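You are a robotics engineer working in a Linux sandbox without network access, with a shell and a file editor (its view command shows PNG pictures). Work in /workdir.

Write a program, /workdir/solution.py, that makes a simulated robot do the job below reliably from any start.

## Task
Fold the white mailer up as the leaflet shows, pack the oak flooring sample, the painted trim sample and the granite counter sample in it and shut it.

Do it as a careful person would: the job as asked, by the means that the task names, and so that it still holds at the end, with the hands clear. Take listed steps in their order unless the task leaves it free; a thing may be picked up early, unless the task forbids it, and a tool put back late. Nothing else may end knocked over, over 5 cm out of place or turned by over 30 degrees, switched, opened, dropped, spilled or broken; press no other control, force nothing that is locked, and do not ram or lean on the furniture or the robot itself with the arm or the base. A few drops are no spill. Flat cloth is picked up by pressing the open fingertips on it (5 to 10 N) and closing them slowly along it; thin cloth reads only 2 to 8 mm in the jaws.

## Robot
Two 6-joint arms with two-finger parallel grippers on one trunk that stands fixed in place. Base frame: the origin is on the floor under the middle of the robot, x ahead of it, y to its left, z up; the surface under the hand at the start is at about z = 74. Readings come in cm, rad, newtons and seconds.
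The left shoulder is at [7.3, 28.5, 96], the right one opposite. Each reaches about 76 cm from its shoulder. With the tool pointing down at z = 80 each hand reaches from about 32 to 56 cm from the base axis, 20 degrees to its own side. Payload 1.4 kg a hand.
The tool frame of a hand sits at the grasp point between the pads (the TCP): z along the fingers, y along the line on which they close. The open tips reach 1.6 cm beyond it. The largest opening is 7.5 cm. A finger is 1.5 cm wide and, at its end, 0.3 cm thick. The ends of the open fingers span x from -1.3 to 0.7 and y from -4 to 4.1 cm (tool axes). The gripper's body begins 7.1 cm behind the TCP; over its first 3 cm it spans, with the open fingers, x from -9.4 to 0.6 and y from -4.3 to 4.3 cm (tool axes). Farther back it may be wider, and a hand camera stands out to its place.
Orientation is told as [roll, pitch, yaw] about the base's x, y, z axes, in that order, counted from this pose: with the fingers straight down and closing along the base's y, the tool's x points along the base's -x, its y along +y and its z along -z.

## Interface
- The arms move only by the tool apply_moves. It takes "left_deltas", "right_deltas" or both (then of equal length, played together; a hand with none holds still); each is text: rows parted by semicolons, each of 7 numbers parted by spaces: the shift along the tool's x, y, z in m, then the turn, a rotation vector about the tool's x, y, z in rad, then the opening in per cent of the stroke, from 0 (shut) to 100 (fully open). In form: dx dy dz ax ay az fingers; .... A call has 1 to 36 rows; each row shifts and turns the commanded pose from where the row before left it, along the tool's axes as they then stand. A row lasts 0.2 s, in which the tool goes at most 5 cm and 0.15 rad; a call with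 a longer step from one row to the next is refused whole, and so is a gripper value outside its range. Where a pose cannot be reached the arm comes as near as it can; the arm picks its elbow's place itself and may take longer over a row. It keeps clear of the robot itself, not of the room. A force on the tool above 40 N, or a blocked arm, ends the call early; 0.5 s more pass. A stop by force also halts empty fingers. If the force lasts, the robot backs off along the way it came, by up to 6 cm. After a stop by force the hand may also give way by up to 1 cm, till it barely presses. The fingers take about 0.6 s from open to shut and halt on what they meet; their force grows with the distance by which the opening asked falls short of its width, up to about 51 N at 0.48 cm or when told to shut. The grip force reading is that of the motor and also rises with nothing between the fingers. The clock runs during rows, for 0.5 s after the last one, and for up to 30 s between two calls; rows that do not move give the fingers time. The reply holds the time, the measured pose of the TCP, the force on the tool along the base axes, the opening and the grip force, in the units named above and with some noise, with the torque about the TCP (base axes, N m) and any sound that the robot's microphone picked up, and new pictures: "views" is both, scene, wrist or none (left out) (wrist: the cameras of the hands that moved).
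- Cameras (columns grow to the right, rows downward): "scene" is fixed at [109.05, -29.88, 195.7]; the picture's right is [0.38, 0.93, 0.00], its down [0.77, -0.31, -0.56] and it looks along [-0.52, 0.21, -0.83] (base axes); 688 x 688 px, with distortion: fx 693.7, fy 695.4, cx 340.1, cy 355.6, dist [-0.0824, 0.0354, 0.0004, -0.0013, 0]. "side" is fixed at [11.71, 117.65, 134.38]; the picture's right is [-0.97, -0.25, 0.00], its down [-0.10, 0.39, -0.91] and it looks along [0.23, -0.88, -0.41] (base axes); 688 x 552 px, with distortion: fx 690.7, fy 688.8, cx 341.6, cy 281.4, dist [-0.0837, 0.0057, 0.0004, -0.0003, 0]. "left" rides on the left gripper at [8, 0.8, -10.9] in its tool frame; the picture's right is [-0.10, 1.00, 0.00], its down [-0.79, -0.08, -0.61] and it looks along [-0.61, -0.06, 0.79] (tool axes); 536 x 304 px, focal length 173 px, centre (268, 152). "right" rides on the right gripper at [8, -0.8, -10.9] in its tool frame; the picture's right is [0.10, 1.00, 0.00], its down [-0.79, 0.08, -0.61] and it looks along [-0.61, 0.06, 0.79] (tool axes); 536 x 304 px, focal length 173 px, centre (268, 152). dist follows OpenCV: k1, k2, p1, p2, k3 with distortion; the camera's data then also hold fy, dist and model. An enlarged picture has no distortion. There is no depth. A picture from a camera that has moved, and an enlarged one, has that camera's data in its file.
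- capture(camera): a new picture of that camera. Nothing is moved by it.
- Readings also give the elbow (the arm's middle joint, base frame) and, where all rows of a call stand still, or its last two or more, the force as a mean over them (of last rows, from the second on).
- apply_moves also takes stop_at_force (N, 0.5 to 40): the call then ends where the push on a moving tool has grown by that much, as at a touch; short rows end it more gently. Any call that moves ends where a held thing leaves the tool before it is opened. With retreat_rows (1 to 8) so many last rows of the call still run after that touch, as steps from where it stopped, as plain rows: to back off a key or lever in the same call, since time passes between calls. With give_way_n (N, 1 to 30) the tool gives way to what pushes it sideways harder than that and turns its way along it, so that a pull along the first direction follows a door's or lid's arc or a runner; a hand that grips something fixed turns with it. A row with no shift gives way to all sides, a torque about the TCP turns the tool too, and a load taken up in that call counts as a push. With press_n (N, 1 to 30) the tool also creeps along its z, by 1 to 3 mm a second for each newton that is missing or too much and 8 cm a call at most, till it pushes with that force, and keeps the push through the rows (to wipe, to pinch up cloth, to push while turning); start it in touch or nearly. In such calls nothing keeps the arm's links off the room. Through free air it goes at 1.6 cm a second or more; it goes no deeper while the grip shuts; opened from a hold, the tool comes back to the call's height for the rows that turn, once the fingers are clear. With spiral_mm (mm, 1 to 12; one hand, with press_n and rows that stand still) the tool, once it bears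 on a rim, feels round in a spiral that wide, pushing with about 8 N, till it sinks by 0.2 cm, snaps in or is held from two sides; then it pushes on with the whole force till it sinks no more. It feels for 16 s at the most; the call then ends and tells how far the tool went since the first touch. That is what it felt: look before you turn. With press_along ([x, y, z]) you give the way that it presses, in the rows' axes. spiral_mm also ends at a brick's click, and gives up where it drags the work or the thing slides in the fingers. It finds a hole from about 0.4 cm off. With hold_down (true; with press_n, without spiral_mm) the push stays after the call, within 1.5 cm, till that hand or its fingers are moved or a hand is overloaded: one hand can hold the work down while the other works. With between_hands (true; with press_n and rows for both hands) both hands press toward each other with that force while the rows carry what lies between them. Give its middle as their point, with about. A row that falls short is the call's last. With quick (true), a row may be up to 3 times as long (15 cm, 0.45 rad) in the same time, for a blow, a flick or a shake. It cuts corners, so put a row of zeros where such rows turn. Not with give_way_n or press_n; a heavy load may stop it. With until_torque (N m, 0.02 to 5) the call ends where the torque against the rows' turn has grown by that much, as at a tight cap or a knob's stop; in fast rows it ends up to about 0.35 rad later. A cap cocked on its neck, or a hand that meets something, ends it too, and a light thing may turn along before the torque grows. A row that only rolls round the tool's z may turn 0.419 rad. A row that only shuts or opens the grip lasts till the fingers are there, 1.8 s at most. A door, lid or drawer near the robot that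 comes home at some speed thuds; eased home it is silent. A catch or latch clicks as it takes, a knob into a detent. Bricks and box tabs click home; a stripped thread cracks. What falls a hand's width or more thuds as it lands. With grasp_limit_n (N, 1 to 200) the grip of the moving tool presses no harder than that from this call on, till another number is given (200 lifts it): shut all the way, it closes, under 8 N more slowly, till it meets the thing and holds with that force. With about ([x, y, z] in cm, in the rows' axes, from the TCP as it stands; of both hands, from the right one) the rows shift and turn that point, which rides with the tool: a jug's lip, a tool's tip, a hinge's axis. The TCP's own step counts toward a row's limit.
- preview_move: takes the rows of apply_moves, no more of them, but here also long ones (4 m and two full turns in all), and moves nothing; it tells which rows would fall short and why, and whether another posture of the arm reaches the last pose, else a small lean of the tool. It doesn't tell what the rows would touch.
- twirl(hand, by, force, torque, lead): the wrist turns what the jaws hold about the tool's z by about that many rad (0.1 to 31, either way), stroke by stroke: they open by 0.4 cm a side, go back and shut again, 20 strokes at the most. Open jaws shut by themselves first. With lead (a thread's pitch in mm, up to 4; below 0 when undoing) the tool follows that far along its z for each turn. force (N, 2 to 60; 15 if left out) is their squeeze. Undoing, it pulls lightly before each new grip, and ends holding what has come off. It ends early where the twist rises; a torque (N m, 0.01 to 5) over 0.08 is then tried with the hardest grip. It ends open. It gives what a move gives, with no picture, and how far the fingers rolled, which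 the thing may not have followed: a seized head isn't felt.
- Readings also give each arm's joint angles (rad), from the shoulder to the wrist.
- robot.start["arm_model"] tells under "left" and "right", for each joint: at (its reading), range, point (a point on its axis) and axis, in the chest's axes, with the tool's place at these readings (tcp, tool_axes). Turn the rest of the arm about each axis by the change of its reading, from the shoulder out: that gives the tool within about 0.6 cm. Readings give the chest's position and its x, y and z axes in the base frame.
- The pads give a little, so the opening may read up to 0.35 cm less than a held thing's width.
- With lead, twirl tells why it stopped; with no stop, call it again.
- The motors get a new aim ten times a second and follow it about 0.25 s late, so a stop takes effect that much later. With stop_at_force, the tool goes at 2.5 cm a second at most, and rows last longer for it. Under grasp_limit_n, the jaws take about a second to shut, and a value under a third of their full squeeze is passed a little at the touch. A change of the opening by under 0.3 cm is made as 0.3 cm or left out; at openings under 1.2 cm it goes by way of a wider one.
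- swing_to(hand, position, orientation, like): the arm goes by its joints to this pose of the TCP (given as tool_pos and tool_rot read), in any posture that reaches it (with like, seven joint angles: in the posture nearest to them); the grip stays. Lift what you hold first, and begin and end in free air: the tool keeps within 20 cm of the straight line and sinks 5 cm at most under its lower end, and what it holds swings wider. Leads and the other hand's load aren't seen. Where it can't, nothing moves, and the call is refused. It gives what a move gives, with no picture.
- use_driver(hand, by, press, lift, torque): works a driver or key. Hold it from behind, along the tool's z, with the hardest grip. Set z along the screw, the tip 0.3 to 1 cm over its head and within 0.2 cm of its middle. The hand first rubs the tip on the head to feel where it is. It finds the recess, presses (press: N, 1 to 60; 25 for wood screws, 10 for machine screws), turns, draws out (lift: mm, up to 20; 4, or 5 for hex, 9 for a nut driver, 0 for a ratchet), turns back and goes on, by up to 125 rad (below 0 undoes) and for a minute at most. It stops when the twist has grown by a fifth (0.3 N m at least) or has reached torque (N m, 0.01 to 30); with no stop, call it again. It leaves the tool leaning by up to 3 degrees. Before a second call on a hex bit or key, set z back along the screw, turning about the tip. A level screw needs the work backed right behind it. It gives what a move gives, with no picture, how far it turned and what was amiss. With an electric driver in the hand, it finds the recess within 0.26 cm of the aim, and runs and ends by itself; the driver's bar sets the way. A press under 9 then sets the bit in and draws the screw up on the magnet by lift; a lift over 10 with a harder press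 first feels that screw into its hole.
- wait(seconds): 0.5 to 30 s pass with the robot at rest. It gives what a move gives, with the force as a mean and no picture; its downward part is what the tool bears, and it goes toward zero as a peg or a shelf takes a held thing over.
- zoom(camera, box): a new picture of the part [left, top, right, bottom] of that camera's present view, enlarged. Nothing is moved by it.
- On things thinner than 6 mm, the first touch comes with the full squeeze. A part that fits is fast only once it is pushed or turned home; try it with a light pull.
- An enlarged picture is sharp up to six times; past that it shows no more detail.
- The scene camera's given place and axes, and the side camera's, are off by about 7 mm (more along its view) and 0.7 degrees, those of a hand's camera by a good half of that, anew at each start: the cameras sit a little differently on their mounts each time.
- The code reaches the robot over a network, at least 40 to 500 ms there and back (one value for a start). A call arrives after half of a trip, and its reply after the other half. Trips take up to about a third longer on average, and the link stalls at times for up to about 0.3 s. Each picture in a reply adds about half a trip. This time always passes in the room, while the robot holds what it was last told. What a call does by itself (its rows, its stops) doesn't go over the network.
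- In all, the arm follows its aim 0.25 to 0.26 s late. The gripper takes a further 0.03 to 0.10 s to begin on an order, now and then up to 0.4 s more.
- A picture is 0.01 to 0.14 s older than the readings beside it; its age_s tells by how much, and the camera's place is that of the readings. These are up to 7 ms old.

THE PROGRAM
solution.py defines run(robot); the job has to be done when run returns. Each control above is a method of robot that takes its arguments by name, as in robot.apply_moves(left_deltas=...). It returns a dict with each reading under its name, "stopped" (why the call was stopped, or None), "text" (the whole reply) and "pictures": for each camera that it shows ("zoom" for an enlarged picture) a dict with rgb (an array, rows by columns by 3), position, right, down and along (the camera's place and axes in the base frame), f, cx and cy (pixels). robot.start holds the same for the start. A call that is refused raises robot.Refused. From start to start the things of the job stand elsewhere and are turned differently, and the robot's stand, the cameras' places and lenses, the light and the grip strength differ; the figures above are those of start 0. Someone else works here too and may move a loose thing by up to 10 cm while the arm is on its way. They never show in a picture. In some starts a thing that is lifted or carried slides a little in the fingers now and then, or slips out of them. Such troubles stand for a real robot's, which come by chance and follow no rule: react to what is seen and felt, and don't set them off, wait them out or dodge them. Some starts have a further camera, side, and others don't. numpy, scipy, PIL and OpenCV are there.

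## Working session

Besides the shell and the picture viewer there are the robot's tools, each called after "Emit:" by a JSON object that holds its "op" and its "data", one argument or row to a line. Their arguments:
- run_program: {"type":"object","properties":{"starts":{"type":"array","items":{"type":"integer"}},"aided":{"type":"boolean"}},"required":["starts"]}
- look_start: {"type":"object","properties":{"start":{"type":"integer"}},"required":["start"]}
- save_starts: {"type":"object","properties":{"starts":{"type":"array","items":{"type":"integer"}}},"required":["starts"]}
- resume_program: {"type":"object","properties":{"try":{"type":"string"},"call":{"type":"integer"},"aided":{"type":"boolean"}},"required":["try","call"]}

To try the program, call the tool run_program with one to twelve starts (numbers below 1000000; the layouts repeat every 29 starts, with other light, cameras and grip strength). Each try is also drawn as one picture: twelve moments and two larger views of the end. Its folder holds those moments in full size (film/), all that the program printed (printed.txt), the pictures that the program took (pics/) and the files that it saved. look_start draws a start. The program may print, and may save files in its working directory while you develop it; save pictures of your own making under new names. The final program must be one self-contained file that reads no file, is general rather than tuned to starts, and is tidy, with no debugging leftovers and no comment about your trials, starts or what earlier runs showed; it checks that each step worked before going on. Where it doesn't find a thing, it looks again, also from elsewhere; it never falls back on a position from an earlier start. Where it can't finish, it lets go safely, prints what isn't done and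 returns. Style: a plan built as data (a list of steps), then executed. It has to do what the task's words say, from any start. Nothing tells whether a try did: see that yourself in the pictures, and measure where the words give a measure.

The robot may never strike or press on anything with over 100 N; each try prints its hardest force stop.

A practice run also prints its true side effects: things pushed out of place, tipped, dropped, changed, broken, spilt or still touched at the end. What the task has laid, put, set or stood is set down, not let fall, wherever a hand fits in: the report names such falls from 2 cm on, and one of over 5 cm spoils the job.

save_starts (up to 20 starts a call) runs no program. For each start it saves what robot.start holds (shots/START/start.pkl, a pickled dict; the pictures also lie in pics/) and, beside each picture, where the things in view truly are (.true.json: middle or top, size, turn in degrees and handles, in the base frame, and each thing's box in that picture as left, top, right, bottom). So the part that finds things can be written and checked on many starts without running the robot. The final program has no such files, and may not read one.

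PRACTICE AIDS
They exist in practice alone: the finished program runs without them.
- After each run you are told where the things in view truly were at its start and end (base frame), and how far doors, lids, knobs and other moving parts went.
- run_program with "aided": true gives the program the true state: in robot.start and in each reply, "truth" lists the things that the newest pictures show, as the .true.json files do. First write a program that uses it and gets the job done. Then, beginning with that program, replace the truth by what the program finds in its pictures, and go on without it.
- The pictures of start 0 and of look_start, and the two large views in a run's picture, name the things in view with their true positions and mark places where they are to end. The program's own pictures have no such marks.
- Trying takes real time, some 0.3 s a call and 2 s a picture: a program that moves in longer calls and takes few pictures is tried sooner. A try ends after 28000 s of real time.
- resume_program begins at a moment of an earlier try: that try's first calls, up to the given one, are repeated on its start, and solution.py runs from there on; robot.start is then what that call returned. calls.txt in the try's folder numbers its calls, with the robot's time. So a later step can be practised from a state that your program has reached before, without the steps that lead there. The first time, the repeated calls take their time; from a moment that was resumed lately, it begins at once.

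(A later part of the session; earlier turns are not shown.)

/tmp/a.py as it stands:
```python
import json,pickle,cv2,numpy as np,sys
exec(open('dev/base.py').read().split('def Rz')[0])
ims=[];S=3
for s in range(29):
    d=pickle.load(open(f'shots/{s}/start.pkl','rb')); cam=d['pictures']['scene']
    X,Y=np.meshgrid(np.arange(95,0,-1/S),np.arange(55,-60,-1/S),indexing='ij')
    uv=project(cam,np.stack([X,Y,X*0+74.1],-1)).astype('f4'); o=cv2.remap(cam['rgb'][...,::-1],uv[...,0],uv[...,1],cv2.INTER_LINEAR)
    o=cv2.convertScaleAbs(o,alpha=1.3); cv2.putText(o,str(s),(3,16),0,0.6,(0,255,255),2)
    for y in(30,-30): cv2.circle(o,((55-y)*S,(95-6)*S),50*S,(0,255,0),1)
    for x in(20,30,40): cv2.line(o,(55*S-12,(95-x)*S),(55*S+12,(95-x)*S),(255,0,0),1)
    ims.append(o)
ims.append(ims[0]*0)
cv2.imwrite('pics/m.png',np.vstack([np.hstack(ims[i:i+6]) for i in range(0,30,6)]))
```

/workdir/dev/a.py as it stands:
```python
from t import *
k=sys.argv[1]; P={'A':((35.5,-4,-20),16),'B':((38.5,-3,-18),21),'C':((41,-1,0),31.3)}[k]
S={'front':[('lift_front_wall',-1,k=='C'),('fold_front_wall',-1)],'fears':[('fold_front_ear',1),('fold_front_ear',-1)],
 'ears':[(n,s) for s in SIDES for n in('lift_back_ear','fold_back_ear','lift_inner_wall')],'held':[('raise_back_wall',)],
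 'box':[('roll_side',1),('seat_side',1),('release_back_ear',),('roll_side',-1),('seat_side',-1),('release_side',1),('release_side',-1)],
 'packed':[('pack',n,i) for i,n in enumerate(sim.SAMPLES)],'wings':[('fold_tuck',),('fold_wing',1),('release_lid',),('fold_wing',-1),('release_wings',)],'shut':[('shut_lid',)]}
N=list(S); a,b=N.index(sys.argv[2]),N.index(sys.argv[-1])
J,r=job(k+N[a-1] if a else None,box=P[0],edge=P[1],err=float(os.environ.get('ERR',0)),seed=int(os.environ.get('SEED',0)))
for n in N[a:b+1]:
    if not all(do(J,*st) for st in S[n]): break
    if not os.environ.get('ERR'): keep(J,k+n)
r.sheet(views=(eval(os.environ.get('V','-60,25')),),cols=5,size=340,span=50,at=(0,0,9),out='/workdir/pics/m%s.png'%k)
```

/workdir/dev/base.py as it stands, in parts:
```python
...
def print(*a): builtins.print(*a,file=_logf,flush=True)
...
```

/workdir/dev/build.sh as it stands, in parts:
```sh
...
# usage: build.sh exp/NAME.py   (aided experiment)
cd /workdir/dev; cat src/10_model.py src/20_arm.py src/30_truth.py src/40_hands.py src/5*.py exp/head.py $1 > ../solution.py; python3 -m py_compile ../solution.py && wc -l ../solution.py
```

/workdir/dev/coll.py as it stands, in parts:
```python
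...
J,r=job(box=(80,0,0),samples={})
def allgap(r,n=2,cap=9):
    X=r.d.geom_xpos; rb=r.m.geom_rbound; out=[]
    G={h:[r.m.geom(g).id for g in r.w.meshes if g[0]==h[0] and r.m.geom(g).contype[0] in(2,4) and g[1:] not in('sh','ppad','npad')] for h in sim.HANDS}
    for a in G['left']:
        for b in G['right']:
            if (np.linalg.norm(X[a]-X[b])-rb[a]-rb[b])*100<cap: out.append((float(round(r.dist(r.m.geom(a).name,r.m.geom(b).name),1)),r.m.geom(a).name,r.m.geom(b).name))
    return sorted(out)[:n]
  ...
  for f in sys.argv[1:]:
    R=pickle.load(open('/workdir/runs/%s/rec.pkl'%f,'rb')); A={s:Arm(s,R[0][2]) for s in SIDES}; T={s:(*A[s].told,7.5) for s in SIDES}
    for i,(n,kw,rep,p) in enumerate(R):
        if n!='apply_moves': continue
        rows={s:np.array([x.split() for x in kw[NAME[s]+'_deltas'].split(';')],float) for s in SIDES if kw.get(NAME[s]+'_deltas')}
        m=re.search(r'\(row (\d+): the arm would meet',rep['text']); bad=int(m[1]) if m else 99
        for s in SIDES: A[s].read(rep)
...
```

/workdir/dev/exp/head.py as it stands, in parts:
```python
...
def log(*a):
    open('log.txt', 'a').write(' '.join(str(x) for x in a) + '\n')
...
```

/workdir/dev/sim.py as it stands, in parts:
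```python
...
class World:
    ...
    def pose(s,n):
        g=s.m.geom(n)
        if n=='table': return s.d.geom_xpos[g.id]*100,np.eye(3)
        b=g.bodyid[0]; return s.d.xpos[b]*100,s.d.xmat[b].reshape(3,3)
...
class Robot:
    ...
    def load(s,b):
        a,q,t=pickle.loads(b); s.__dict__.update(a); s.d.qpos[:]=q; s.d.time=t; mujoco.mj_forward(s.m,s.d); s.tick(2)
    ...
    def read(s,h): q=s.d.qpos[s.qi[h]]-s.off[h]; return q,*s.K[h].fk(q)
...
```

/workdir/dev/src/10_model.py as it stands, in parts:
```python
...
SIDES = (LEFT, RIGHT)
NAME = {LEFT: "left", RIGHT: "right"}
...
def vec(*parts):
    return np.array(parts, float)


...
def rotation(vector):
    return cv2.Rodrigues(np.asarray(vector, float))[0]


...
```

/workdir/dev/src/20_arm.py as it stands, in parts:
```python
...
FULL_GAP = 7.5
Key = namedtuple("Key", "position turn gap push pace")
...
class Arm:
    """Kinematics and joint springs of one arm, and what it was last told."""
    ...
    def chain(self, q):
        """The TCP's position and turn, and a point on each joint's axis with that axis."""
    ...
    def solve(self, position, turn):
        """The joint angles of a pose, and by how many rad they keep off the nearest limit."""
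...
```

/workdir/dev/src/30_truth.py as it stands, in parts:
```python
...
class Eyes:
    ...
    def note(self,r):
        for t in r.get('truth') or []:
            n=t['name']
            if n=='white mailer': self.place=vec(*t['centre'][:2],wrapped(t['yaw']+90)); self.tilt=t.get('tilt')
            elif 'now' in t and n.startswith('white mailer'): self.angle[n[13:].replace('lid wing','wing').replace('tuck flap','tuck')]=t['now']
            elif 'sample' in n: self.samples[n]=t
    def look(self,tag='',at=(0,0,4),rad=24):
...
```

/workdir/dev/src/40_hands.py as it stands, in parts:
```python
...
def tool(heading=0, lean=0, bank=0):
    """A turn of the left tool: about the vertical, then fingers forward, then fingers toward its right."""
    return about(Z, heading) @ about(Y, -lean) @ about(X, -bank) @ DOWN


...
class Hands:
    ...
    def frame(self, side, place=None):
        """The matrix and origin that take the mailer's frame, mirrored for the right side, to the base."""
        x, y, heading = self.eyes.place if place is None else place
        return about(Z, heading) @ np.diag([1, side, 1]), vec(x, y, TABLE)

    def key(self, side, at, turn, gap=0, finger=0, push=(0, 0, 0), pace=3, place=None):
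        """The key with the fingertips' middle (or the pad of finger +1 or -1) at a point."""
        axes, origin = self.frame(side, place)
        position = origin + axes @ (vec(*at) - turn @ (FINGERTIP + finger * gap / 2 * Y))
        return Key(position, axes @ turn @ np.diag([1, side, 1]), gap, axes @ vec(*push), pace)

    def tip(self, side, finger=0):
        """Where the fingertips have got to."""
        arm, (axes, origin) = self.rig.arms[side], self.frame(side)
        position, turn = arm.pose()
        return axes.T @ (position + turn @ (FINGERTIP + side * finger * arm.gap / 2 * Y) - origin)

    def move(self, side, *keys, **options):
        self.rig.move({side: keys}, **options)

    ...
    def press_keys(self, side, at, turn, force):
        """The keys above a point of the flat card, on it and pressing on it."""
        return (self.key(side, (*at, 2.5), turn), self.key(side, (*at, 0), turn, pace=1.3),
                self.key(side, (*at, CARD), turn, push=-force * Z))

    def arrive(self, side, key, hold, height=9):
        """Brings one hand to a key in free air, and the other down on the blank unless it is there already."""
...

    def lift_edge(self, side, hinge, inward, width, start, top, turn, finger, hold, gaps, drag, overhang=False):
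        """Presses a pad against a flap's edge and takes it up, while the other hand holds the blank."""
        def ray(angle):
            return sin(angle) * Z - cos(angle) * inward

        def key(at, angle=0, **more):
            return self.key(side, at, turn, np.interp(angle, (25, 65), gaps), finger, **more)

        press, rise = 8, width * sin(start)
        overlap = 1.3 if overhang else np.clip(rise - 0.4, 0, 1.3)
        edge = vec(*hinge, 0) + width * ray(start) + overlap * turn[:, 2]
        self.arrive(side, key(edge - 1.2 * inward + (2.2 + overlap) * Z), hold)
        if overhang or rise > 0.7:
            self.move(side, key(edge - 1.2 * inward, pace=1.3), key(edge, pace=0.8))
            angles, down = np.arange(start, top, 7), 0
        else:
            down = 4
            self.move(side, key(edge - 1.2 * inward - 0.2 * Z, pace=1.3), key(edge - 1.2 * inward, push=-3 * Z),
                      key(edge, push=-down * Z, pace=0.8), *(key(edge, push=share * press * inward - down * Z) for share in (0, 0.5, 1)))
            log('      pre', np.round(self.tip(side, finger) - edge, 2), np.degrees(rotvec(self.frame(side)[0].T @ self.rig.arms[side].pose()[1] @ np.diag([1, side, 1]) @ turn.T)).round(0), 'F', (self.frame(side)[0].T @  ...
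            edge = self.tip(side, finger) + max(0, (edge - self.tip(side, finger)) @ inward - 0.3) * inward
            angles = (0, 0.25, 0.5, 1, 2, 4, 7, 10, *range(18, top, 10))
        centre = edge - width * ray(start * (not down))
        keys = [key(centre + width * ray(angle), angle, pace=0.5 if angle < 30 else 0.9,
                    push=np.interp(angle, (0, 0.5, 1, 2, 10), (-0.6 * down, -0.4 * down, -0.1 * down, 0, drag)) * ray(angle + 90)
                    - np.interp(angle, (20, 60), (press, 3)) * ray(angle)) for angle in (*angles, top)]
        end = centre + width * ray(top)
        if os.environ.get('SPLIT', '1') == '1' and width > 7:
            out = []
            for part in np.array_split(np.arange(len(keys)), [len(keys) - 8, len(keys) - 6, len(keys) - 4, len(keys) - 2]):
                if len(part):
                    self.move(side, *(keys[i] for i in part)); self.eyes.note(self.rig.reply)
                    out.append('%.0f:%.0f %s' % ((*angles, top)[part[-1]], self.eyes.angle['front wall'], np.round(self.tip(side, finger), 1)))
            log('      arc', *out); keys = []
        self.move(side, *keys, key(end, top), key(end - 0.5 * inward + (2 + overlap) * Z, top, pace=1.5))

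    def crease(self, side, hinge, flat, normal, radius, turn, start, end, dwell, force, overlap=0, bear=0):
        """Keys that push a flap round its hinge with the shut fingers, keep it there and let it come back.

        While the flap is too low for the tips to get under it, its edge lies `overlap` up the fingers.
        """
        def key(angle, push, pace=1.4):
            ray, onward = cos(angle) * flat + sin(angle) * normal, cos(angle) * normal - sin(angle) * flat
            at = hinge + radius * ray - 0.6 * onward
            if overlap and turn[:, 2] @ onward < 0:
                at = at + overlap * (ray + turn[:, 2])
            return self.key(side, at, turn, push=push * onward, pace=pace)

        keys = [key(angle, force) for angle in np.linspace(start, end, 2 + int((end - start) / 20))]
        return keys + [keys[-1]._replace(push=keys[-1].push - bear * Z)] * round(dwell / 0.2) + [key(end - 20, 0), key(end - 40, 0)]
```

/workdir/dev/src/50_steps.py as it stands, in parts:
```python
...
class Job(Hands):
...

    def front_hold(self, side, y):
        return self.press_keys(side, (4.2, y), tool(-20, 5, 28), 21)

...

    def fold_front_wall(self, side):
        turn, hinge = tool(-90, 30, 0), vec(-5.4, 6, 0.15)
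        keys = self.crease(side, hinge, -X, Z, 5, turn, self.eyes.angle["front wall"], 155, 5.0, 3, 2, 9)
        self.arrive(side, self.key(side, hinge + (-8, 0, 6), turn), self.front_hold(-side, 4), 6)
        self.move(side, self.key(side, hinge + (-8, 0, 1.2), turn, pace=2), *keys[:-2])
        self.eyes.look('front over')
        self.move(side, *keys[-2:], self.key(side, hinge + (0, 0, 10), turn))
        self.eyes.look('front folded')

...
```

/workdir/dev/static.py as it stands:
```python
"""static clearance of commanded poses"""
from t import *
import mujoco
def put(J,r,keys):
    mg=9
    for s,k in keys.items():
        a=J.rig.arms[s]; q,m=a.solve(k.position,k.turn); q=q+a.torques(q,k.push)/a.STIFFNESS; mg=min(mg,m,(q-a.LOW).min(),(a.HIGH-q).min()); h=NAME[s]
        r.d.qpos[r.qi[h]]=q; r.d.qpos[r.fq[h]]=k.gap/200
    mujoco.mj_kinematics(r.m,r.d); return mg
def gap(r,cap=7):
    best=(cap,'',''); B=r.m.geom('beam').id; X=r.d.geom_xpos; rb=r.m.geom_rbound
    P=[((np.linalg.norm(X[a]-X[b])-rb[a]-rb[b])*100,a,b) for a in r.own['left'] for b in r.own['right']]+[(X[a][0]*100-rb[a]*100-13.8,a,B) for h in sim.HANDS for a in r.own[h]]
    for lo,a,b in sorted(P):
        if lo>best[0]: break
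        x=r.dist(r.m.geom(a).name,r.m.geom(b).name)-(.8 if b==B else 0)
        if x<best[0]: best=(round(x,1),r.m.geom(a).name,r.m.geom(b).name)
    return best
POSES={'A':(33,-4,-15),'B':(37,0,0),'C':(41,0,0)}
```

```bash
cd /workdir/dev; cat > coll4.py <<'E'
"""per run: smallest passed gaps by class, and the gaps at refusals (commanded vs measured)"""
from coll import *
def cls(P):
    put(J,r,{s:Key(*P[s],np.zeros(3),1) for s in SIDES}); o={}
    for d,a,b in allgap(r,999,15):
        k='-'.join(sorted({'up':'U','elb':'U','fore':'F','w1':'W','w2':'W','w3':'W','w4':'W','cam':'C','mast':'C'}.get(x[1:],'H') for x in(a,b))); o.setdefault(k,d)
    return o
best={}
for f in sys.argv[1:]:
    R=pickle.load(open('/workdir/runs/%s/rec.pkl'%f,'rb')); A={s:Arm(s,R[0][2]) for s in SIDES}; T={s:(*A[s].told,7.5) for s in SIDES}
    for i,(n,kw,rep,p) in enumerate(R):
        if n!='apply_moves': continue
        rows={s:np.array([x.split() for x in kw[NAME[s]+'_deltas'].split(';')],float) for s in SIDES if kw.get(NAME[s]+'_deltas')}
        m=re.search(r'\(row (\d+): the arm would meet',rep['text']); bad=int(m[1]) if m else 99
        for s in SIDES: A[s].read(rep)
        M={s:(*A[s].reading,A[s].gap) for s in SIDES}; N=min(bad,len(next(iter(rows.values()))))
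        for k in range(N):
            for s,v in rows.items(): T[s]=(T[s][0]+T[s][1]@v[k,:3]*100,T[s][1]@rotation(v[k,3:6]),v[k,6]*.075)
            if k+1==bad: print(f,i,'BAD',list(rows),cls({s:T[s] if s in rows else M[s] for s in SIDES}),'cc',cls(T))
            elif len(rows)==1 and not rep['stopped'] and (k%3==0 or k==N-1) and np.linalg.norm(T[1][0]-T[-1][0])<30:
                for c,d in cls({s:T[s] if s in rows else M[s] for s in SIDES}).items(): best[c]=min(best.get(c,(99,)),(d,f,i))
        if m: break
        if rep['stopped']:
            for s in rows: T[s]=M[s]
print('passed',best)
E
time python3 coll4.py 017_start{7,4,9,17,25} 016_start{7,9,36} 015_start{7,9,17,24,25} 013_start9
```

```text
017_start17 11 BAD [1] {'H-W': 4.7, 'C-H': 4.8, 'H-H': 5.3, 'U-W': 8.1, 'F-W': 8.6, 'F-F': 10.4, 'F-U': 10.5, 'F-H': 11.1, 'W-W': 11.9, 'H-U': 12.5, 'C-W': 13.7, 'C-F': 15.7, 'C-C': 16.2, 'C-U': 19.6} cc {'F-H': 3.9, 'H-W': 4.2, 'F-W': 7.7, 'U-W': 7.8, 'H-U': 8.2, 'F-U': 10.5, 'F-F': 10.8, 'H-H': 11.4, 'C-H': 12.5, 'C-F': 12.7, 'W-W': 13.8, 'C-U': 14.6, 'C-W': 15.4}
016_start7 9 BAD [1] {'H-H': 0.0, 'H-W': 4.2, 'C-H': 4.3, 'W-W': 7.7, 'F-W': 10.0, 'F-F': 10.9, 'C-W': 11.7, 'F-H': 11.8, 'C-C': 14.5, 'C-F': 15.8, 'U-W': 16.2, 'F-U': 17.2, 'H-U': 24.6} cc {'H-H': 0.7, 'H-W': 0.9, 'C-H': 5.2, 'W-W': 7.0, 'F-H': 7.5, 'F-W': 8.3, 'F-F': 10.1, 'C-W': 11.5, 'C-F': 12.6, 'U-W': 13.6, 'F-U': 14.7, 'C-C': 15.8, 'H-U': 22.8}
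016_start9 9 BAD [1] {'H-H': 0.0, 'H-W': 4.0, 'C-H': 4.5, 'W-W': 7.1, 'F-W': 9.2, 'F-F': 10.1, 'C-W': 11.4, 'F-H': 11.9, 'U-W': 13.5, 'C-C': 14.6, 'F-U': 14.8, 'C-F': 15.8, 'H-U': 24.4} cc {'H-W': 0.6, 'H-H': 0.8, 'C-H': 5.0, 'F-H': 5.6, 'W-W': 6.2, 'F-W': 7.7, 'F-F': 8.6, 'U-W': 10.4, 'C-W': 10.6, 'C-F': 11.8, 'F-U': 11.9, 'C-C': 15.7, 'H-U': 21.4}
016_start36 9 BAD [1] {'H-H': 0.0, 'H-W': 4.3, 'C-H': 4.4, 'W-W': 7.9, 'F-W': 10.2, 'F-F': 11.1, 'C-W': 11.8, 'F-H': 11.9, 'C-C': 14.6, 'C-F': 15.9, 'U-W': 16.4, 'F-U': 17.3, 'H-U': 24.7} cc {'H-H': 0.7, 'H-W': 0.8, 'C-H': 5.2, 'W-W': 6.9, 'F-H': 7.5, 'F-W': 8.2, 'F-F': 10.0, 'C-W': 11.4, 'C-F': 12.6, 'U-W': 13.6, 'F-U': 14.8, 'C-C': 15.7, 'H-U': 22.9}
015_start7 10 BAD [1] {'H-H': 4.7, 'H-W': 5.4, 'C-H': 6.7, 'F-H': 10.4, 'U-W': 10.9, 'F-W': 11.3, 'W-W': 11.9, 'F-F': 12.6, 'F-U': 12.8, 'C-W': 15.1, 'H-U': 15.7, 'C-F': 15.9, 'C-C': 18.0} cc {'H-W': 5.3, 'F-H': 6.5, 'H-H': 8.8, 'U-W': 10.0, 'F-W': 10.2, 'C-H': 11.5, 'F-U': 12.0, 'F-F': 12.4, 'W-W': 12.5, 'H-U': 12.7, 'C-F': 14.3, 'C-W': 14.7}
015_start9 7 BAD [1, -1] {'C-H': 8.9, 'H-U': 9.7, 'U-W': 10.2, 'H-H': 10.6, 'H-W': 11.2, 'F-W': 11.5, 'F-U': 12.7, 'F-F': 12.9, 'F-H': 12.9, 'W-W': 16.3, 'C-F': 18.0, 'C-W': 18.0, 'C-U': 18.2, 'C-C': 20.1} cc {'C-H': 8.9, 'H-U': 9.7, 'U-W': 10.2, 'H-H': 10.6, 'H-W': 11.2, 'F-W': 11.5, 'F-U': 12.7, 'F-F': 12.9, 'F-H': 12.9, 'W-W': 16.3, 'C-F': 18.0, 'C-W': 18.0, 'C-U': 18.2, 'C-C': 20.1}
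015_start17 9 BAD [1] {'C-H': 4.4, 'H-H': 6.3, 'H-W': 8.6, 'U-W': 10.4, 'F-U': 12.0, 'F-W': 12.3, 'F-F': 12.7, 'C-W': 13.5, 'W-W': 13.5, 'H-U': 13.8, 'F-H': 14.4, 'C-C': 15.7, 'C-F': 18.5} cc {'H-W': 5.4, 'H-H': 6.1, 'C-H': 8.1, 'F-H': 9.6, 'U-W': 10.0, 'F-W': 11.2, 'F-U': 11.6, 'H-U': 11.7, 'F-F': 12.0, 'W-W': 13.7, 'C-F': 15.7, 'C-W': 15.7, 'C-C': 19.2}
015_start24 10 BAD [1] {'C-H': 5.9, 'H-H': 6.9, 'H-W': 8.6, 'H-U': 11.9, 'U-W': 12.2, 'F-H': 12.3, 'F-W': 13.2, 'F-U': 14.3, 'F-F': 14.3, 'W-W': 14.9, 'C-W': 15.5, 'C-C': 17.0, 'C-F': 18.0} cc {'H-W': 7.6, 'F-H': 7.9, 'H-H': 8.1, 'H-U': 9.6, 'C-H': 10.9, 'U-W': 11.3, 'F-W': 11.3, 'F-F': 14.6, 'F-U': 14.8, 'C-F': 15.5, 'W-W': 15.6, 'C-W': 17.3}
015_start25 20 BAD [1] {'H-H': 9.7, 'C-H': 10.1, 'H-W': 10.5, 'F-H': 11.0, 'H-U': 11.3, 'U-W': 12.7, 'F-W': 12.7, 'F-F': 15.2, 'F-U': 15.4, 'W-W': 16.1, 'C-F': 17.2} cc {'F-H': 8.1, 'H-U': 9.8, 'H-W': 10.2, 'F-W': 11.7, 'U-W': 11.9, 'H-H': 12.9, 'C-H': 15.0, 'F-F': 15.9, 'F-U': 16.1, 'C-F': 16.1}
passed {'C-H': (3.2, '017_start4', 42), 'H-H': (0.7, '013_start9', 10), 'H-W': (2.8, '016_start9', 8), 'C-W': (9.4, '017_start17', 10), 'F-H': (6.3, '013_start9', 11), 'C-C': (13.2, '017_start17', 10), 'F-W': (8.8, '016_start9', 8), 'F-U': (9.9, '016_start9', 8), 'U-W': (8.4, '017_start17', 9), 'F-F': (9.9, '016_start9', 8), 'H-U': (10.5, '017_start17', 9), 'C-F': (14.1, '016_start9', 8), 'W-W': (9.2, '016_start9', 9), 'C-U': (15.5, '017_start17', 9)}
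real	0m8.008s
user	0m8.055s
sys	0m0.112s
```

```bash
cd /workdir/dev; cat > coll5.py <<'E'
from t import *
import re,itertools
R0=pickle.load(open('/workdir/runs/017_start7/rec.pkl','rb')); AA={s:Arm(s,R0[0][2]) for s in SIDES}
def segs(s,P):
    a=AA[s]; q=a.solve(*P[:2])[0]; p,T,pts,ax=a.chain(q); L=lambda u,v:np.linspace(u,v,14)
    return {'up':L(pts[1],pts[2]),'elb':pts[2][None],'fore':L(pts[2],pts[3]),'pitch':pts[3][None],'link':L(pts[3],pts[4]),'hand':L(pts[4],p),'tcp':p[None],'cam':(p+T@vec(8,0,-11))[None],'back':L(pts[4],pts[4]-12*T[:,2])},q
def feat(P):
    (a,qa),(b,qb)=segs(1,P[1]),segs(-1,P[-1]); o={}
    for i in a:
        for j in b: k=i+'|'+j; o[k]=np.linalg.norm(a[i][:,None]-b[j][None],axis=2).min()
    return o,qa,qb
good={'cm':[],'cc':[]}; bad=[]
for f in '017_start7 017_start4 017_start9 017_start17 017_start25 017_start24 016_start7 016_start9 016_start24 015_start7 015_start9 015_start17 015_start24 015_start25 013_start9 013_start24 013_start7 014_start7 014_start25'.split():
    R=pickle.load(open('/workdir/runs/%s/rec.pkl'%f,'rb')); A={s:Arm(s,R[0][2]) for s in SIDES}; T={s:(*A[s].told,7.5) for s in SIDES}
    for i,(n,kw,rep,p) in enumerate(R):
        if n!='apply_moves': continue
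        rows={s:np.array([x.split() for x in kw[NAME[s]+'_deltas'].split(';')],float) for s in SIDES if kw.get(NAME[s]+'_deltas')}
        m=re.search(r'\(row (\d+): the arm would meet',rep['text']); b=int(m[1]) if m else 99
        if 'out of reach' in rep['text'] and not m: break
        for s in SIDES: A[s].read(rep)
        M={s:(*A[s].reading,A[s].gap) for s in SIDES}; N=min(b,len(next(iter(rows.values()))))
        for k in range(N):
            for s,v in rows.items(): T[s]=(T[s][0]+T[s][1]@v[k,:3]*100,T[s][1]@rotation(v[k,3:6]),v[k,6]*.075)
            cm={s:T[s] if s in rows else M[s] for s in SIDES}
            if k+1==b: bad.append((f,{'cm':feat(cm),'cc':feat(T)},re.search(r'short by[^)]*',rep['text'])[0],k+1,len(next(iter(rows.values()))),np.round([np.linalg.norm(v[k,:3])*100 for v in rows.values()],1),T[1][0],T[-1][0]))
            elif not rep['stopped'] and k%2 and np.linalg.norm(T[1][0]-T[-1][0])<28: good['cm'].append(feat(cm)[0]); good['cc'].append(feat(T)[0])
        if m: break
        if rep['stopped']:
            for s in rows: T[s]=M[s]
for w in good:
    lo={k:min(g[k] for g in good[w]) for k in good[w][0]}
    for f,F,*x in bad: print(w,f,[(k,round(float(d),1),round(float(lo[k]),1)) for k,d in F[w][0].items() if d<lo[k]][:5],*(x+[F[w][1],F[w][2]] if w=='cc' else []))
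E
python3 coll5.py | cut -c1-330
```

```text
cm 017_start17 []
cm 017_start24 []
cm 016_start7 []
cm 016_start9 []
cm 016_start24 []
cm 015_start7 []
cm 015_start9 []
cm 015_start17 []
cm 015_start24 []
cm 015_start25 []
cm 013_start7 [('link|link', 11.6, 13.2), ('link|hand', 11.6, 12.4), ('link|back', 11.4, 13.2), ('hand|pitch', 15.0, 15.9), ('hand|link', 11.0, 12.6)]
cc 017_start17 [('link|up', 15.5, 15.6), ('link|elb', 15.5, 15.6), ('hand|up', 15.6, 15.9), ('hand|elb', 15.6, 15.9), ('tcp|up', 27.5, 27.9)] short by 0.8 cm and 0.017 rad 18 20 [2.] [36.22  0.8  82.48] [ 39.96 -10.33  63.47] [-0.89  0.7   1.51  0.8  -0.14  0.66] [ 0.41  1.37  1.1   0.86 -0.28 -0.07]
cc 017_start24 [] short by 2.3 cm and 0.035 rad 5 18 [2.5 3. ] [34.86 -9.83 71.03] [ 20.97 -35.53  85.28] [-0.87  1.59  0.25  1.3   0.22 -0.03] [-0.74 -0.17  2.56  0.73 -0.34  0.1 ]
cc 016_start7 [('link|pitch', 14.2, 14.9), ('hand|pitch', 14.1, 14.8), ('back|pitch', 14.2, 14.9)] short by 1.8 cm and 0.052 rad 9 9 [2.7] [31.9  -0.21 76.28] [ 30.37 -12.53  68.75] [-1.02  0.72  1.8   0.44 -0.23  0.65] [ 0.48  0.84  2.    0.33 -0.33 -0.24]
cc 016_start9 [('fore|fore', 13.4, 13.5), ('pitch|fore', 13.4, 13.5), ('link|fore', 12.8, 13.3), ('link|pitch', 13.9, 14.9), ('link|link', 13.9, 14.0)] short by 1.6 cm and 0.052 rad 9 9 [2.6] [34.42  1.17 76.13] [ 33.82 -10.19  67.41] [-0.95  0.76  1.72  0.49 -0.25  0.56] [ 0.49  1.01  1.69  0.54 -0.37 -0.39]
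cc 016_start24 [('link|pitch', 14.1, 14.9), ('hand|pitch', 13.8, 14.8), ('back|pitch', 14.1, 14.9)] short by 1.1 cm and 0.035 rad 9 9 [2.7] [32.41  5.57 76.45] [31.64 -6.5  67.11] [-0.93  0.6   2.02  0.32 -0.24  0.65] [ 0.61  0.99  1.74  0.44 -0.33 -0.2 ]
cc 015_start7 [] short by 0.3 cm and 0.017 rad 17 22 [0.3] [33.41  3.36 82.92] [38.45 -4.64 67.22] [-0.91  0.52  1.81  0.65 -0.14  0.78] [ 0.48  1.16  1.38  0.59 -0.48 -0.06]
cc 015_start9 [] short by 0.8 cm and 0.087 rad 12 16 [1.  2.3] [28.48  4.55 84.75] [44.05  3.2  79.52] [-0.98  0.41  1.88  0.73 -0.16  0.44] [ 0.52  1.25  0.7   1.1  -0.67 -0.18]
cc 015_start17 [] short by 1.6 cm and 0.052 rad 8 8 [2.7] [34.26  4.56 77.36] [41.57 -0.92 67.08] [-0.92  0.61  1.96  0.33 -0.27  0.66] [ 0.52  1.42  0.83  0.94 -0.51 -0.17]
cc 015_start24 [] short by 0.6 cm and 0.0 rad 9 25 [0.6] [33.01  7.94 79.79] [41.18  2.73 65.96] [-0.9   0.42  2.16  0.26 -0.28  0.69] [ 0.59  1.54  0.62  0.99 -0.49 -0.07]
cc 015_start25 [('tcp|up', 27.6, 27.9), ('tcp|elb', 27.6, 27.9)] short by 1.7 cm and 0.0 rad 2 6 [3.4] [30.57  8.51 85.05] [40.2   1.4  65.92] [-0.89  0.31  2.02  0.66 -0.15  0.76] [ 0.57  1.42  0.88  0.84 -0.49 -0.01]
cc 013_start7 [('link|link', 11.8, 14.0), ('link|hand', 11.8, 12.9), ('link|back', 11.6, 14.0), ('hand|link', 11.1, 12.7), ('hand|back', 11.1, 12.7)] short by 0.6 cm and 0.087 rad 16 16 [0.6] [36.15 -3.91 78.45] [ 35.92 -14.09  75.88] [-0.94  0.59  2.04 -0.13 -0.41 -0.63] [ 0.7   0.45  2.52 -0.43  0.58  0.57]
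```

```bash
cd /workdir/dev; cat > coll6.py <<'E'
from coll import *
from scipy.spatial import ConvexHull, cKDTree
rng=np.random.default_rng(0); PTS={}
for g,v in r.w.meshes.items():
    if g[0] in 'lr' and r.m.geom(g).contype[0] in(2,4) and g[1:] not in('ppad','npad','sh'):
        h=ConvexHull(v); p=rng.uniform(v.min(0),v.max(0),(int(np.prod(np.ptp(v,axis=0))/1.5)+20,3)); PTS[g]=np.vstack([v,p[(p@h.equations[:,:3].T+h.equations[:,3]).max(1)<0]])
FR=['rail','w4','w1','fore','up']
def occ(P):
    put(J,r,{s:Key(*P[s],np.zeros(3),1) for s in SIDES}); W={k:np.vstack([p@r.w.pose(g)[1].T+r.w.pose(g)[0] for g,p in PTS.items() if g[0]==k]) for k in 'lr'}; o={}
    for k,ok in('lr','rl'):
        for f in FR:
            p,R=r.w.pose(k+f); v=np.round((W[ok]-p)@R/1.5).astype(int); o[k+f]=set(map(tuple,v[np.abs(v).max(1)<26]))
    return o
for mode in('cm','cc'):
  free={}; bad=[]
  for f in '017_start7 017_start4 017_start9 017_start17 017_start25 016_start7 015_start7 015_start9 015_start17 015_start24 015_start25 013_start9 013_start24 014_start7 014_start25'.split():
    R=pickle.load(open('/workdir/runs/%s/rec.pkl'%f,'rb')); A={s:Arm(s,R[0][2]) for s in SIDES}; T={s:(*A[s].told,7.5) for s in SIDES}
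    for i,(n,kw,rep,p) in enumerate(R):
        if n!='apply_moves': continue
        rows={s:np.array([x.split() for x in kw[NAME[s]+'_deltas'].split(';')],float) for s in SIDES if kw.get(NAME[s]+'_deltas')}
        m=re.search(r'\(row (\d+): the arm would meet',rep['text']); b=int(m[1]) if m else 99
        if 'out of reach' in rep['text'] and not m: break
        for s in SIDES: A[s].read(rep)
        M={s:(*A[s].reading,A[s].gap) for s in SIDES}; N=min(b,len(next(iter(rows.values()))))
        for k in range(N):
            for s,v in rows.items(): T[s]=(T[s][0]+T[s][1]@v[k,:3]*100,T[s][1]@rotation(v[k,3:6]),v[k,6]*.075)
            P={s:T[s] if s in rows or mode=='cc' else M[s] for s in SIDES}
            if k+1==b:
                if f[:3]!='016': bad.append((f,occ(P)))
            elif not rep['stopped'] and (k%3==0 or k+2>=b) and np.linalg.norm(T[1][0]-T[-1][0])<26:
                for c,v in occ(P).items(): free.setdefault(c,set()).update(v)
        if m: break
        if rep['stopped']:
            for s in rows: T[s]=M[s]
  for c in free:
    new=[np.array(list(o[c]-free[c])).reshape(-1,3)*1.5 for f,o in bad]
    print(mode,c,[len(x) for x in new],[tuple(np.round(x.mean(0)).astype(int).tolist()) for x in new] if min(map(len,new))>0 else '')
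E
time python3 coll6.py | cut -c1-220
```

```text
cm lrail [8, 0, 9, 4, 0, 13] 
cm lw4 [0, 0, 12, 4, 1, 10] 
cm lw1 [5, 0, 9, 4, 3, 11] 
cm lfore [3, 0, 1, 0, 0, 0] 
cm lup [0, 0, 0, 2, 0, 0] 
cm rrail [0, 0, 0, 1, 0, 0] 
cm rw4 [0, 0, 2, 7, 1, 0] 
cm rw1 [3, 1, 8, 1, 0, 19] 
cm rfore [7, 1, 16, 2, 1, 6] [(-5, 12, 7), (4, 8, 21), (1, 13, 4), (-16, 26, -4), (-24, 30, 0), (-14, 22, -2)]
cm rup [6, 0, 22, 1, 3, 5] 
cc lrail [12, 0, 4, 8, 1, 9] 
cc lw4 [1, 0, 21, 5, 0, 6] 
cc lw1 [0, 0, 11, 14, 3, 0] 
cc lfore [0, 0, 0, 0, 0, 0] 
cc lup [0, 0, 0, 2, 0, 0] 
cc rrail [4, 0, 0, 0, 0, 0] 
cc rw4 [20, 0, 6, 3, 0, 0] 
cc rw1 [19, 4, 10, 3, 1, 12] [(18, 16, -20), (10, 23, -26), (22, 11, 5), (13, 7, 7), (16, 10, -3), (16, 26, -30)]
cc rfore [18, 0, 10, 3, 1, 6] 
cc rup [12, 0, 11, 0, 5, 9] 
real	0m34.203s
user	0m34.127s
sys	0m0.147s
```

```bash
cd /workdir/dev; cat > hs.py <<'E'
from coll import *
import itertools
def both(kp,kh,s):
    H=[];E=[];M=[]
    for b in (kh._replace(push=np.zeros(3)),kh):
        M.append(put(J,r,{s:kp,-s:b})); g=allgap(r,999,15); big=lambda x:x[1][1:] in('up','elb') or x[2][1:] in('up','elb')
        H.append(min([x for x in g if not big(x)]+[(15,)])); E.append(min([x[0] for x in g if big(x)]+[15]))
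    return min(H),min(E),round(float(min(M)),2)
for place in ((36,-4,-20),(36,-8,-20),(38.5,-6,-15)):
  res=[]
  for py,hy,ht in itertools.product((4,6),(0,),((-20,5,28),(0,0,35),(-10,-5,35),(-20,0,40),(-35,0,30),(-35,-8,35),(-50,-5,35),(-20,0,15),(-50,0,20))):
    kh=J.key(1,(4.2,5.5-py,.3),tool(*ht),push=-20*Z,place=place); o=[]
    for at,gap,push in(((-12.46,py,0),7.5,8*X-4*Z),((-9,py,6.1),3.1,4*X-Z)):
        o.append(both(J.key(-1,at,tool(-90,0,-11),gap,-1,push=push,place=place),kh,-1))
    res.append((min(x[1] for x in o),min(x[0] for x in o),min(x[2] for x in o),py,ht))
  print(place)
  for x in sorted(res,reverse=True)[:9]: print('  ',x)
E
time python3 hs.py
```

```text
(36, -4, -20)
   (9.7, (2.9, 'lcam', 'rrail'), 0.5, 6, (0, 0, 35))
   (8.9, (3.0, 'lcam', 'rrail'), 0.52, 4, (0, 0, 35))
   (7.9, (4.0, 'lw2', 'rnbase'), 0.2, 6, (-20, 5, 28))
   (7.4, (5.3, 'lrail', 'rnbase'), -0.08, 6, (-20, 0, 40))
   (7.3, (4.4, 'lcam', 'rnbase'), 0.03, 6, (-10, -5, 35))
   (7.1, (3.8, 'lw2', 'rnbase'), 0.24, 4, (-20, 5, 28))
   (6.6, (4.6, 'lcam', 'rnbase'), 0.06, 4, (-10, -5, 35))
   (6.5, (5.4, 'lrail', 'rnbase'), -0.06, 4, (-20, 0, 40))
   (5.5, (0.7, 'lrail', 'rnbase'), -0.68, 6, (-35, -8, 35))
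(36, -8, -20)
   (11.2, (2.6, 'lcam', 'rrail'), 0.3, 6, (0, 0, 35))
   (10.4, (2.7, 'lcam', 'rrail'), 0.33, 4, (0, 0, 35))
   (9.4, (3.6, 'lrail', 'rnbase'), -0.27, 6, (-20, 0, 40))
   (9.2, (4.4, 'lcam', 'rrail'), -0.17, 6, (-10, -5, 35))
   (8.4, (3.8, 'lrail', 'rnbase'), -0.24, 4, (-20, 0, 40))
   (8.2, (4.4, 'lcam', 'rrail'), -0.13, 4, (-10, -5, 35))
   (8.1, (4.1, 'lw2', 'rnbase'), -0.03, 6, (-20, 5, 28))
   (8.0, (0.0, 'lrail', 'rnbase'), -0.91, 6, (-35, -8, 35))
   (7.7, (0.6, 'lrail', 'rnbase'), -0.56, 6, (-35, 0, 30))
(38.5, -6, -15)
   (11.5, (2.5, 'lcam', 'rrail'), 0.32, 6, (0, 0, 35))
   (10.7, (2.6, 'lcam', 'rrail'), 0.36, 4, (0, 0, 35))
   (9.8, (3.7, 'lrail', 'rnbase'), -0.24, 6, (-20, 0, 40))
   (9.6, (4.3, 'lcam', 'rrail'), -0.15, 6, (-10, -5, 35))
   (8.8, (4.0, 'lrail', 'rnbase'), -0.21, 4, (-20, 0, 40))
   (8.6, (4.3, 'lcam', 'rrail'), -0.1, 4, (-10, -5, 35))
   (8.4, (4.1, 'lw2', 'rnbase'), -0.01, 6, (-20, 5, 28))
   (8.4, (0.0, 'lrail', 'rnbase'), -0.89, 6, (-35, -8, 35))
   (8.0, (0.6, 'lrail', 'rnbase'), -0.54, 6, (-35, 0, 30))
real	0m3.163s
user	0m3.168s
sys	0m0.087s
```

```bash
cd /workdir/dev; python3 - <<'E'
s=open('src/40_hands.py').read()
s=s.replace("hold, gaps, drag, overhang=False):","hold, gaps, drag, overhang=False, pull=0):")
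s=s.replace("""        self.arrive(side, key(edge - 1.2 * inward + (2.2 + overlap) * Z), hold)
        if overhang or rise > 0.7:""","""        free = overhang or rise > 0.7
        light = hold[-1]._replace(push=-9 * Z)
        self.arrive(side, key(edge - 1.2 * inward + (2.2 + overlap) * Z), (*hold[:-1], light) if pull and not free else hold, height)
        if free:""").replace("pull=0):","pull=0, height=9):")
s=s.replace("""            self.move(side, key(edge - 1.2 * inward - 0.2 * Z, pace=1.3), key(edge - 1.2 * inward, push=-3 * Z),
                      key(edge, push=-down * Z, pace=0.8), *(key(edge, push=share * press * inward - down * Z) for share in (0, 0.5, 1)))
""","""            if pull:
                spot, back = edge - 0.9 * inward, -self.frame(side)[0] @ inward
                self.move(side, key(spot - 0.2 * Z, pace=1.3), key(spot, push=-5 * Z), key(spot, push=2 * inward - 6 * Z))
                self.move(-side, *[light._replace(position=light.position + pull * back, push=light.push + 4.5 * back, pace=0.7)] * 2)
                self.eyes.note(self.rig.reply); log('      pulled', self.eyes.place, np.round(self.tip(side, finger) - edge, 2))
                self.move(-side, hold[-1]._replace(position=light.position + 0.9 * back))
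                edge = self.tip(side, finger) * [1, 1, 0]
                self.move(side, key(edge, push=5 * inward - 5 * Z), key(edge, push=press * inward - down * Z))
            else:
                self.move(side, key(edge - 1.2 * inward - 0.2 * Z, pace=1.3), key(edge - 1.2 * inward, push=-3 * Z),
                          key(edge, push=-down * Z, pace=0.8), *(key(edge, push=share * press * inward - down * Z) for share in (0, 0.5, 1)))
""")
s=s.replace("angles = (0, 0.25, 0.5, 1, 2, 4, 7, 10, *range(18, top, 10))","angles = [a for a in (0, 0.25, 0.5, 1, 2, 4, 7, 10, *range(18, 90, 10)) if a < top]")
a=s.index("        if os.environ.get('SPLIT'"); b=s.index("    def crease")
s=s[:a]+'''        if width > 7:
            self.move(side, *keys); keys = []; self.eyes.note(self.rig.reply)
            log('      TOP %.0f: %.1f' % (top, self.eyes.angle['front wall']), np.round(self.tip(side, finger) - end, 1), self.eyes.place)
        self.move(side, *keys, key(end, top), key(end - 0.5 * inward + (2 + overlap) * Z, top, pace=1.5))

'''+s[b:]
open('src/40_hands.py','w').write(s)
s=open('src/50_steps.py').read()
a=s.index("    def front_hold"); b=s.index("    def fold_front_wall")
s=s[:a]+'''    hold_turn = (-20, 5, 28)

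    def front_hold(self, side, y):
        return self.press_keys(side, (4.2, y), tool(*self.hold_turn), 21)

    def lift_front_wall(self, side, overhang, pull, lean=0, top=76, attempt=0):
        self.lift_edge(side, (-5.4, 4.5 + 0.4 * attempt), X, 7.06, self.eyes.angle["front wall"], top, tool(-90, lean, -11), -1,
                       self.front_hold(-side, 2), (FULL_GAP, 2.5), 2.2, overhang, pull, 2.5 if self.rig.arms[-side].key.push.any() else 9)
        if top > 20: self.eyes.look('front lifted')

'''+s[b:]
open('src/50_steps.py','w').write(s)
s=open('a.py').read()
s=s.replace("('lift_front_wall',-1,k=='C'),('fold_front_wall',-1)","('lift_front_wall',1,k=='C',1.2),('fold_front_wall',1)").replace("'A':((35.5,-4,-20),16),'B':((38.5,-3,-18),21)","'A':((35,-8,-8),16),'B':((37.5,-5,-6),21)")
open('a.py','w').write(s)
E
export QUIET=x GAP=1; for k in A B; do (python3 a.py $k front 2>&1 | cut -c1-200  > $k.txt &) ; done; sleep 14; cat A.txt B.txt;  python3 a.py C front 2>&1 | cut -c1-200
```

```text
      pulled [33.87 -7.78 -8.51] [-0.   -0.1   0.05]
      pre [0.   0.   0.05] [0. 0. 0.] F [-5. -5.  5.]
      TOP 76: 9.3 [ 0.2 -0.6 -0.1] [ 34.63  -7.69 -12.43]
-1 front lifted t18 [ 34.6  -7.7 -12.4] tilt 0 fw=9
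== lift_front_wall (1, False, 1.2) 18s el:12.0/lw1/relb@17.0 hh:3.7/lpbase/rrail@8.3 beam:3.2/lw2/beam@6.9 | rblade>floor 28 lblade>table 9 lpad>front 8
-1 front over   t34 [ 38.   -8.2 -29.3] tilt 0 fw=-0
-1 front folded t36 [ 38.   -8.2 -29.3] tilt 0 fw=29
== fold_front_wall (1,) 18s el:11.6/lw1/relb@18.3 beam:4.5/lrail/beam@23.1 | rblade>floor 32 lblade>table 11 lblade>front 13
      pulled [36.35 -4.83 -6.57] [ 0.   -0.1   0.06]
      pre [0.   0.   0.05] [0. 0. 0.] F [-4. -5.  5.]
      TOP 76: 9.8 [ 0.2 -0.6 -0.1] [ 37.11  -4.71 -10.41]
-1 front lifted t18 [ 37.1  -4.7 -10.4] tilt 0 fw=10
== lift_front_wall (1, False, 1.2) 18s hh:3.7/lpbase/rrail@8.3 el:12.0/lw1/relb@15.7 beam:5.2/lw2/beam@6.9 | rblade>floor 23 lblade>table 9 lpad>front 7
-1 front over   t34 [ 38.8  -4.9 -18.4] tilt 0 fw=18
-1 front folded t36 [ 38.8  -4.9 -18.4] tilt 0 
== fold_front_wall (1,) 18s el:11.7/lw1/relb@18.3 | rblade>floor 25 lblade>table 12 lblade>front 10 lblade>floor 8
      TOP 76: 67.3 [-1.3 -0.  -0.1] [41.7  -0.76 -3.86]
-1 front lifted t14 [41.7 -0.8 -3.9] tilt 0 fw=34
== lift_front_wall (1, True, 1.2) 14s el:11.2/lw1/relb@11.9 hh:3.2/lpbase/rrail@9.1 | rblade>floor 23 lpad>front 8 lpad>floor 3
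-1 front over   t30 [41.8 -0.7 -4.4] tilt 0 fw=142
-1 front folded t32 [41.8 -0.7 -4.5] tilt 0 fw=82
== fold_front_wall (1,) 18s el:11.0/lw1/relb@14.8 | rblade>floor 24 lblade>front 18
```

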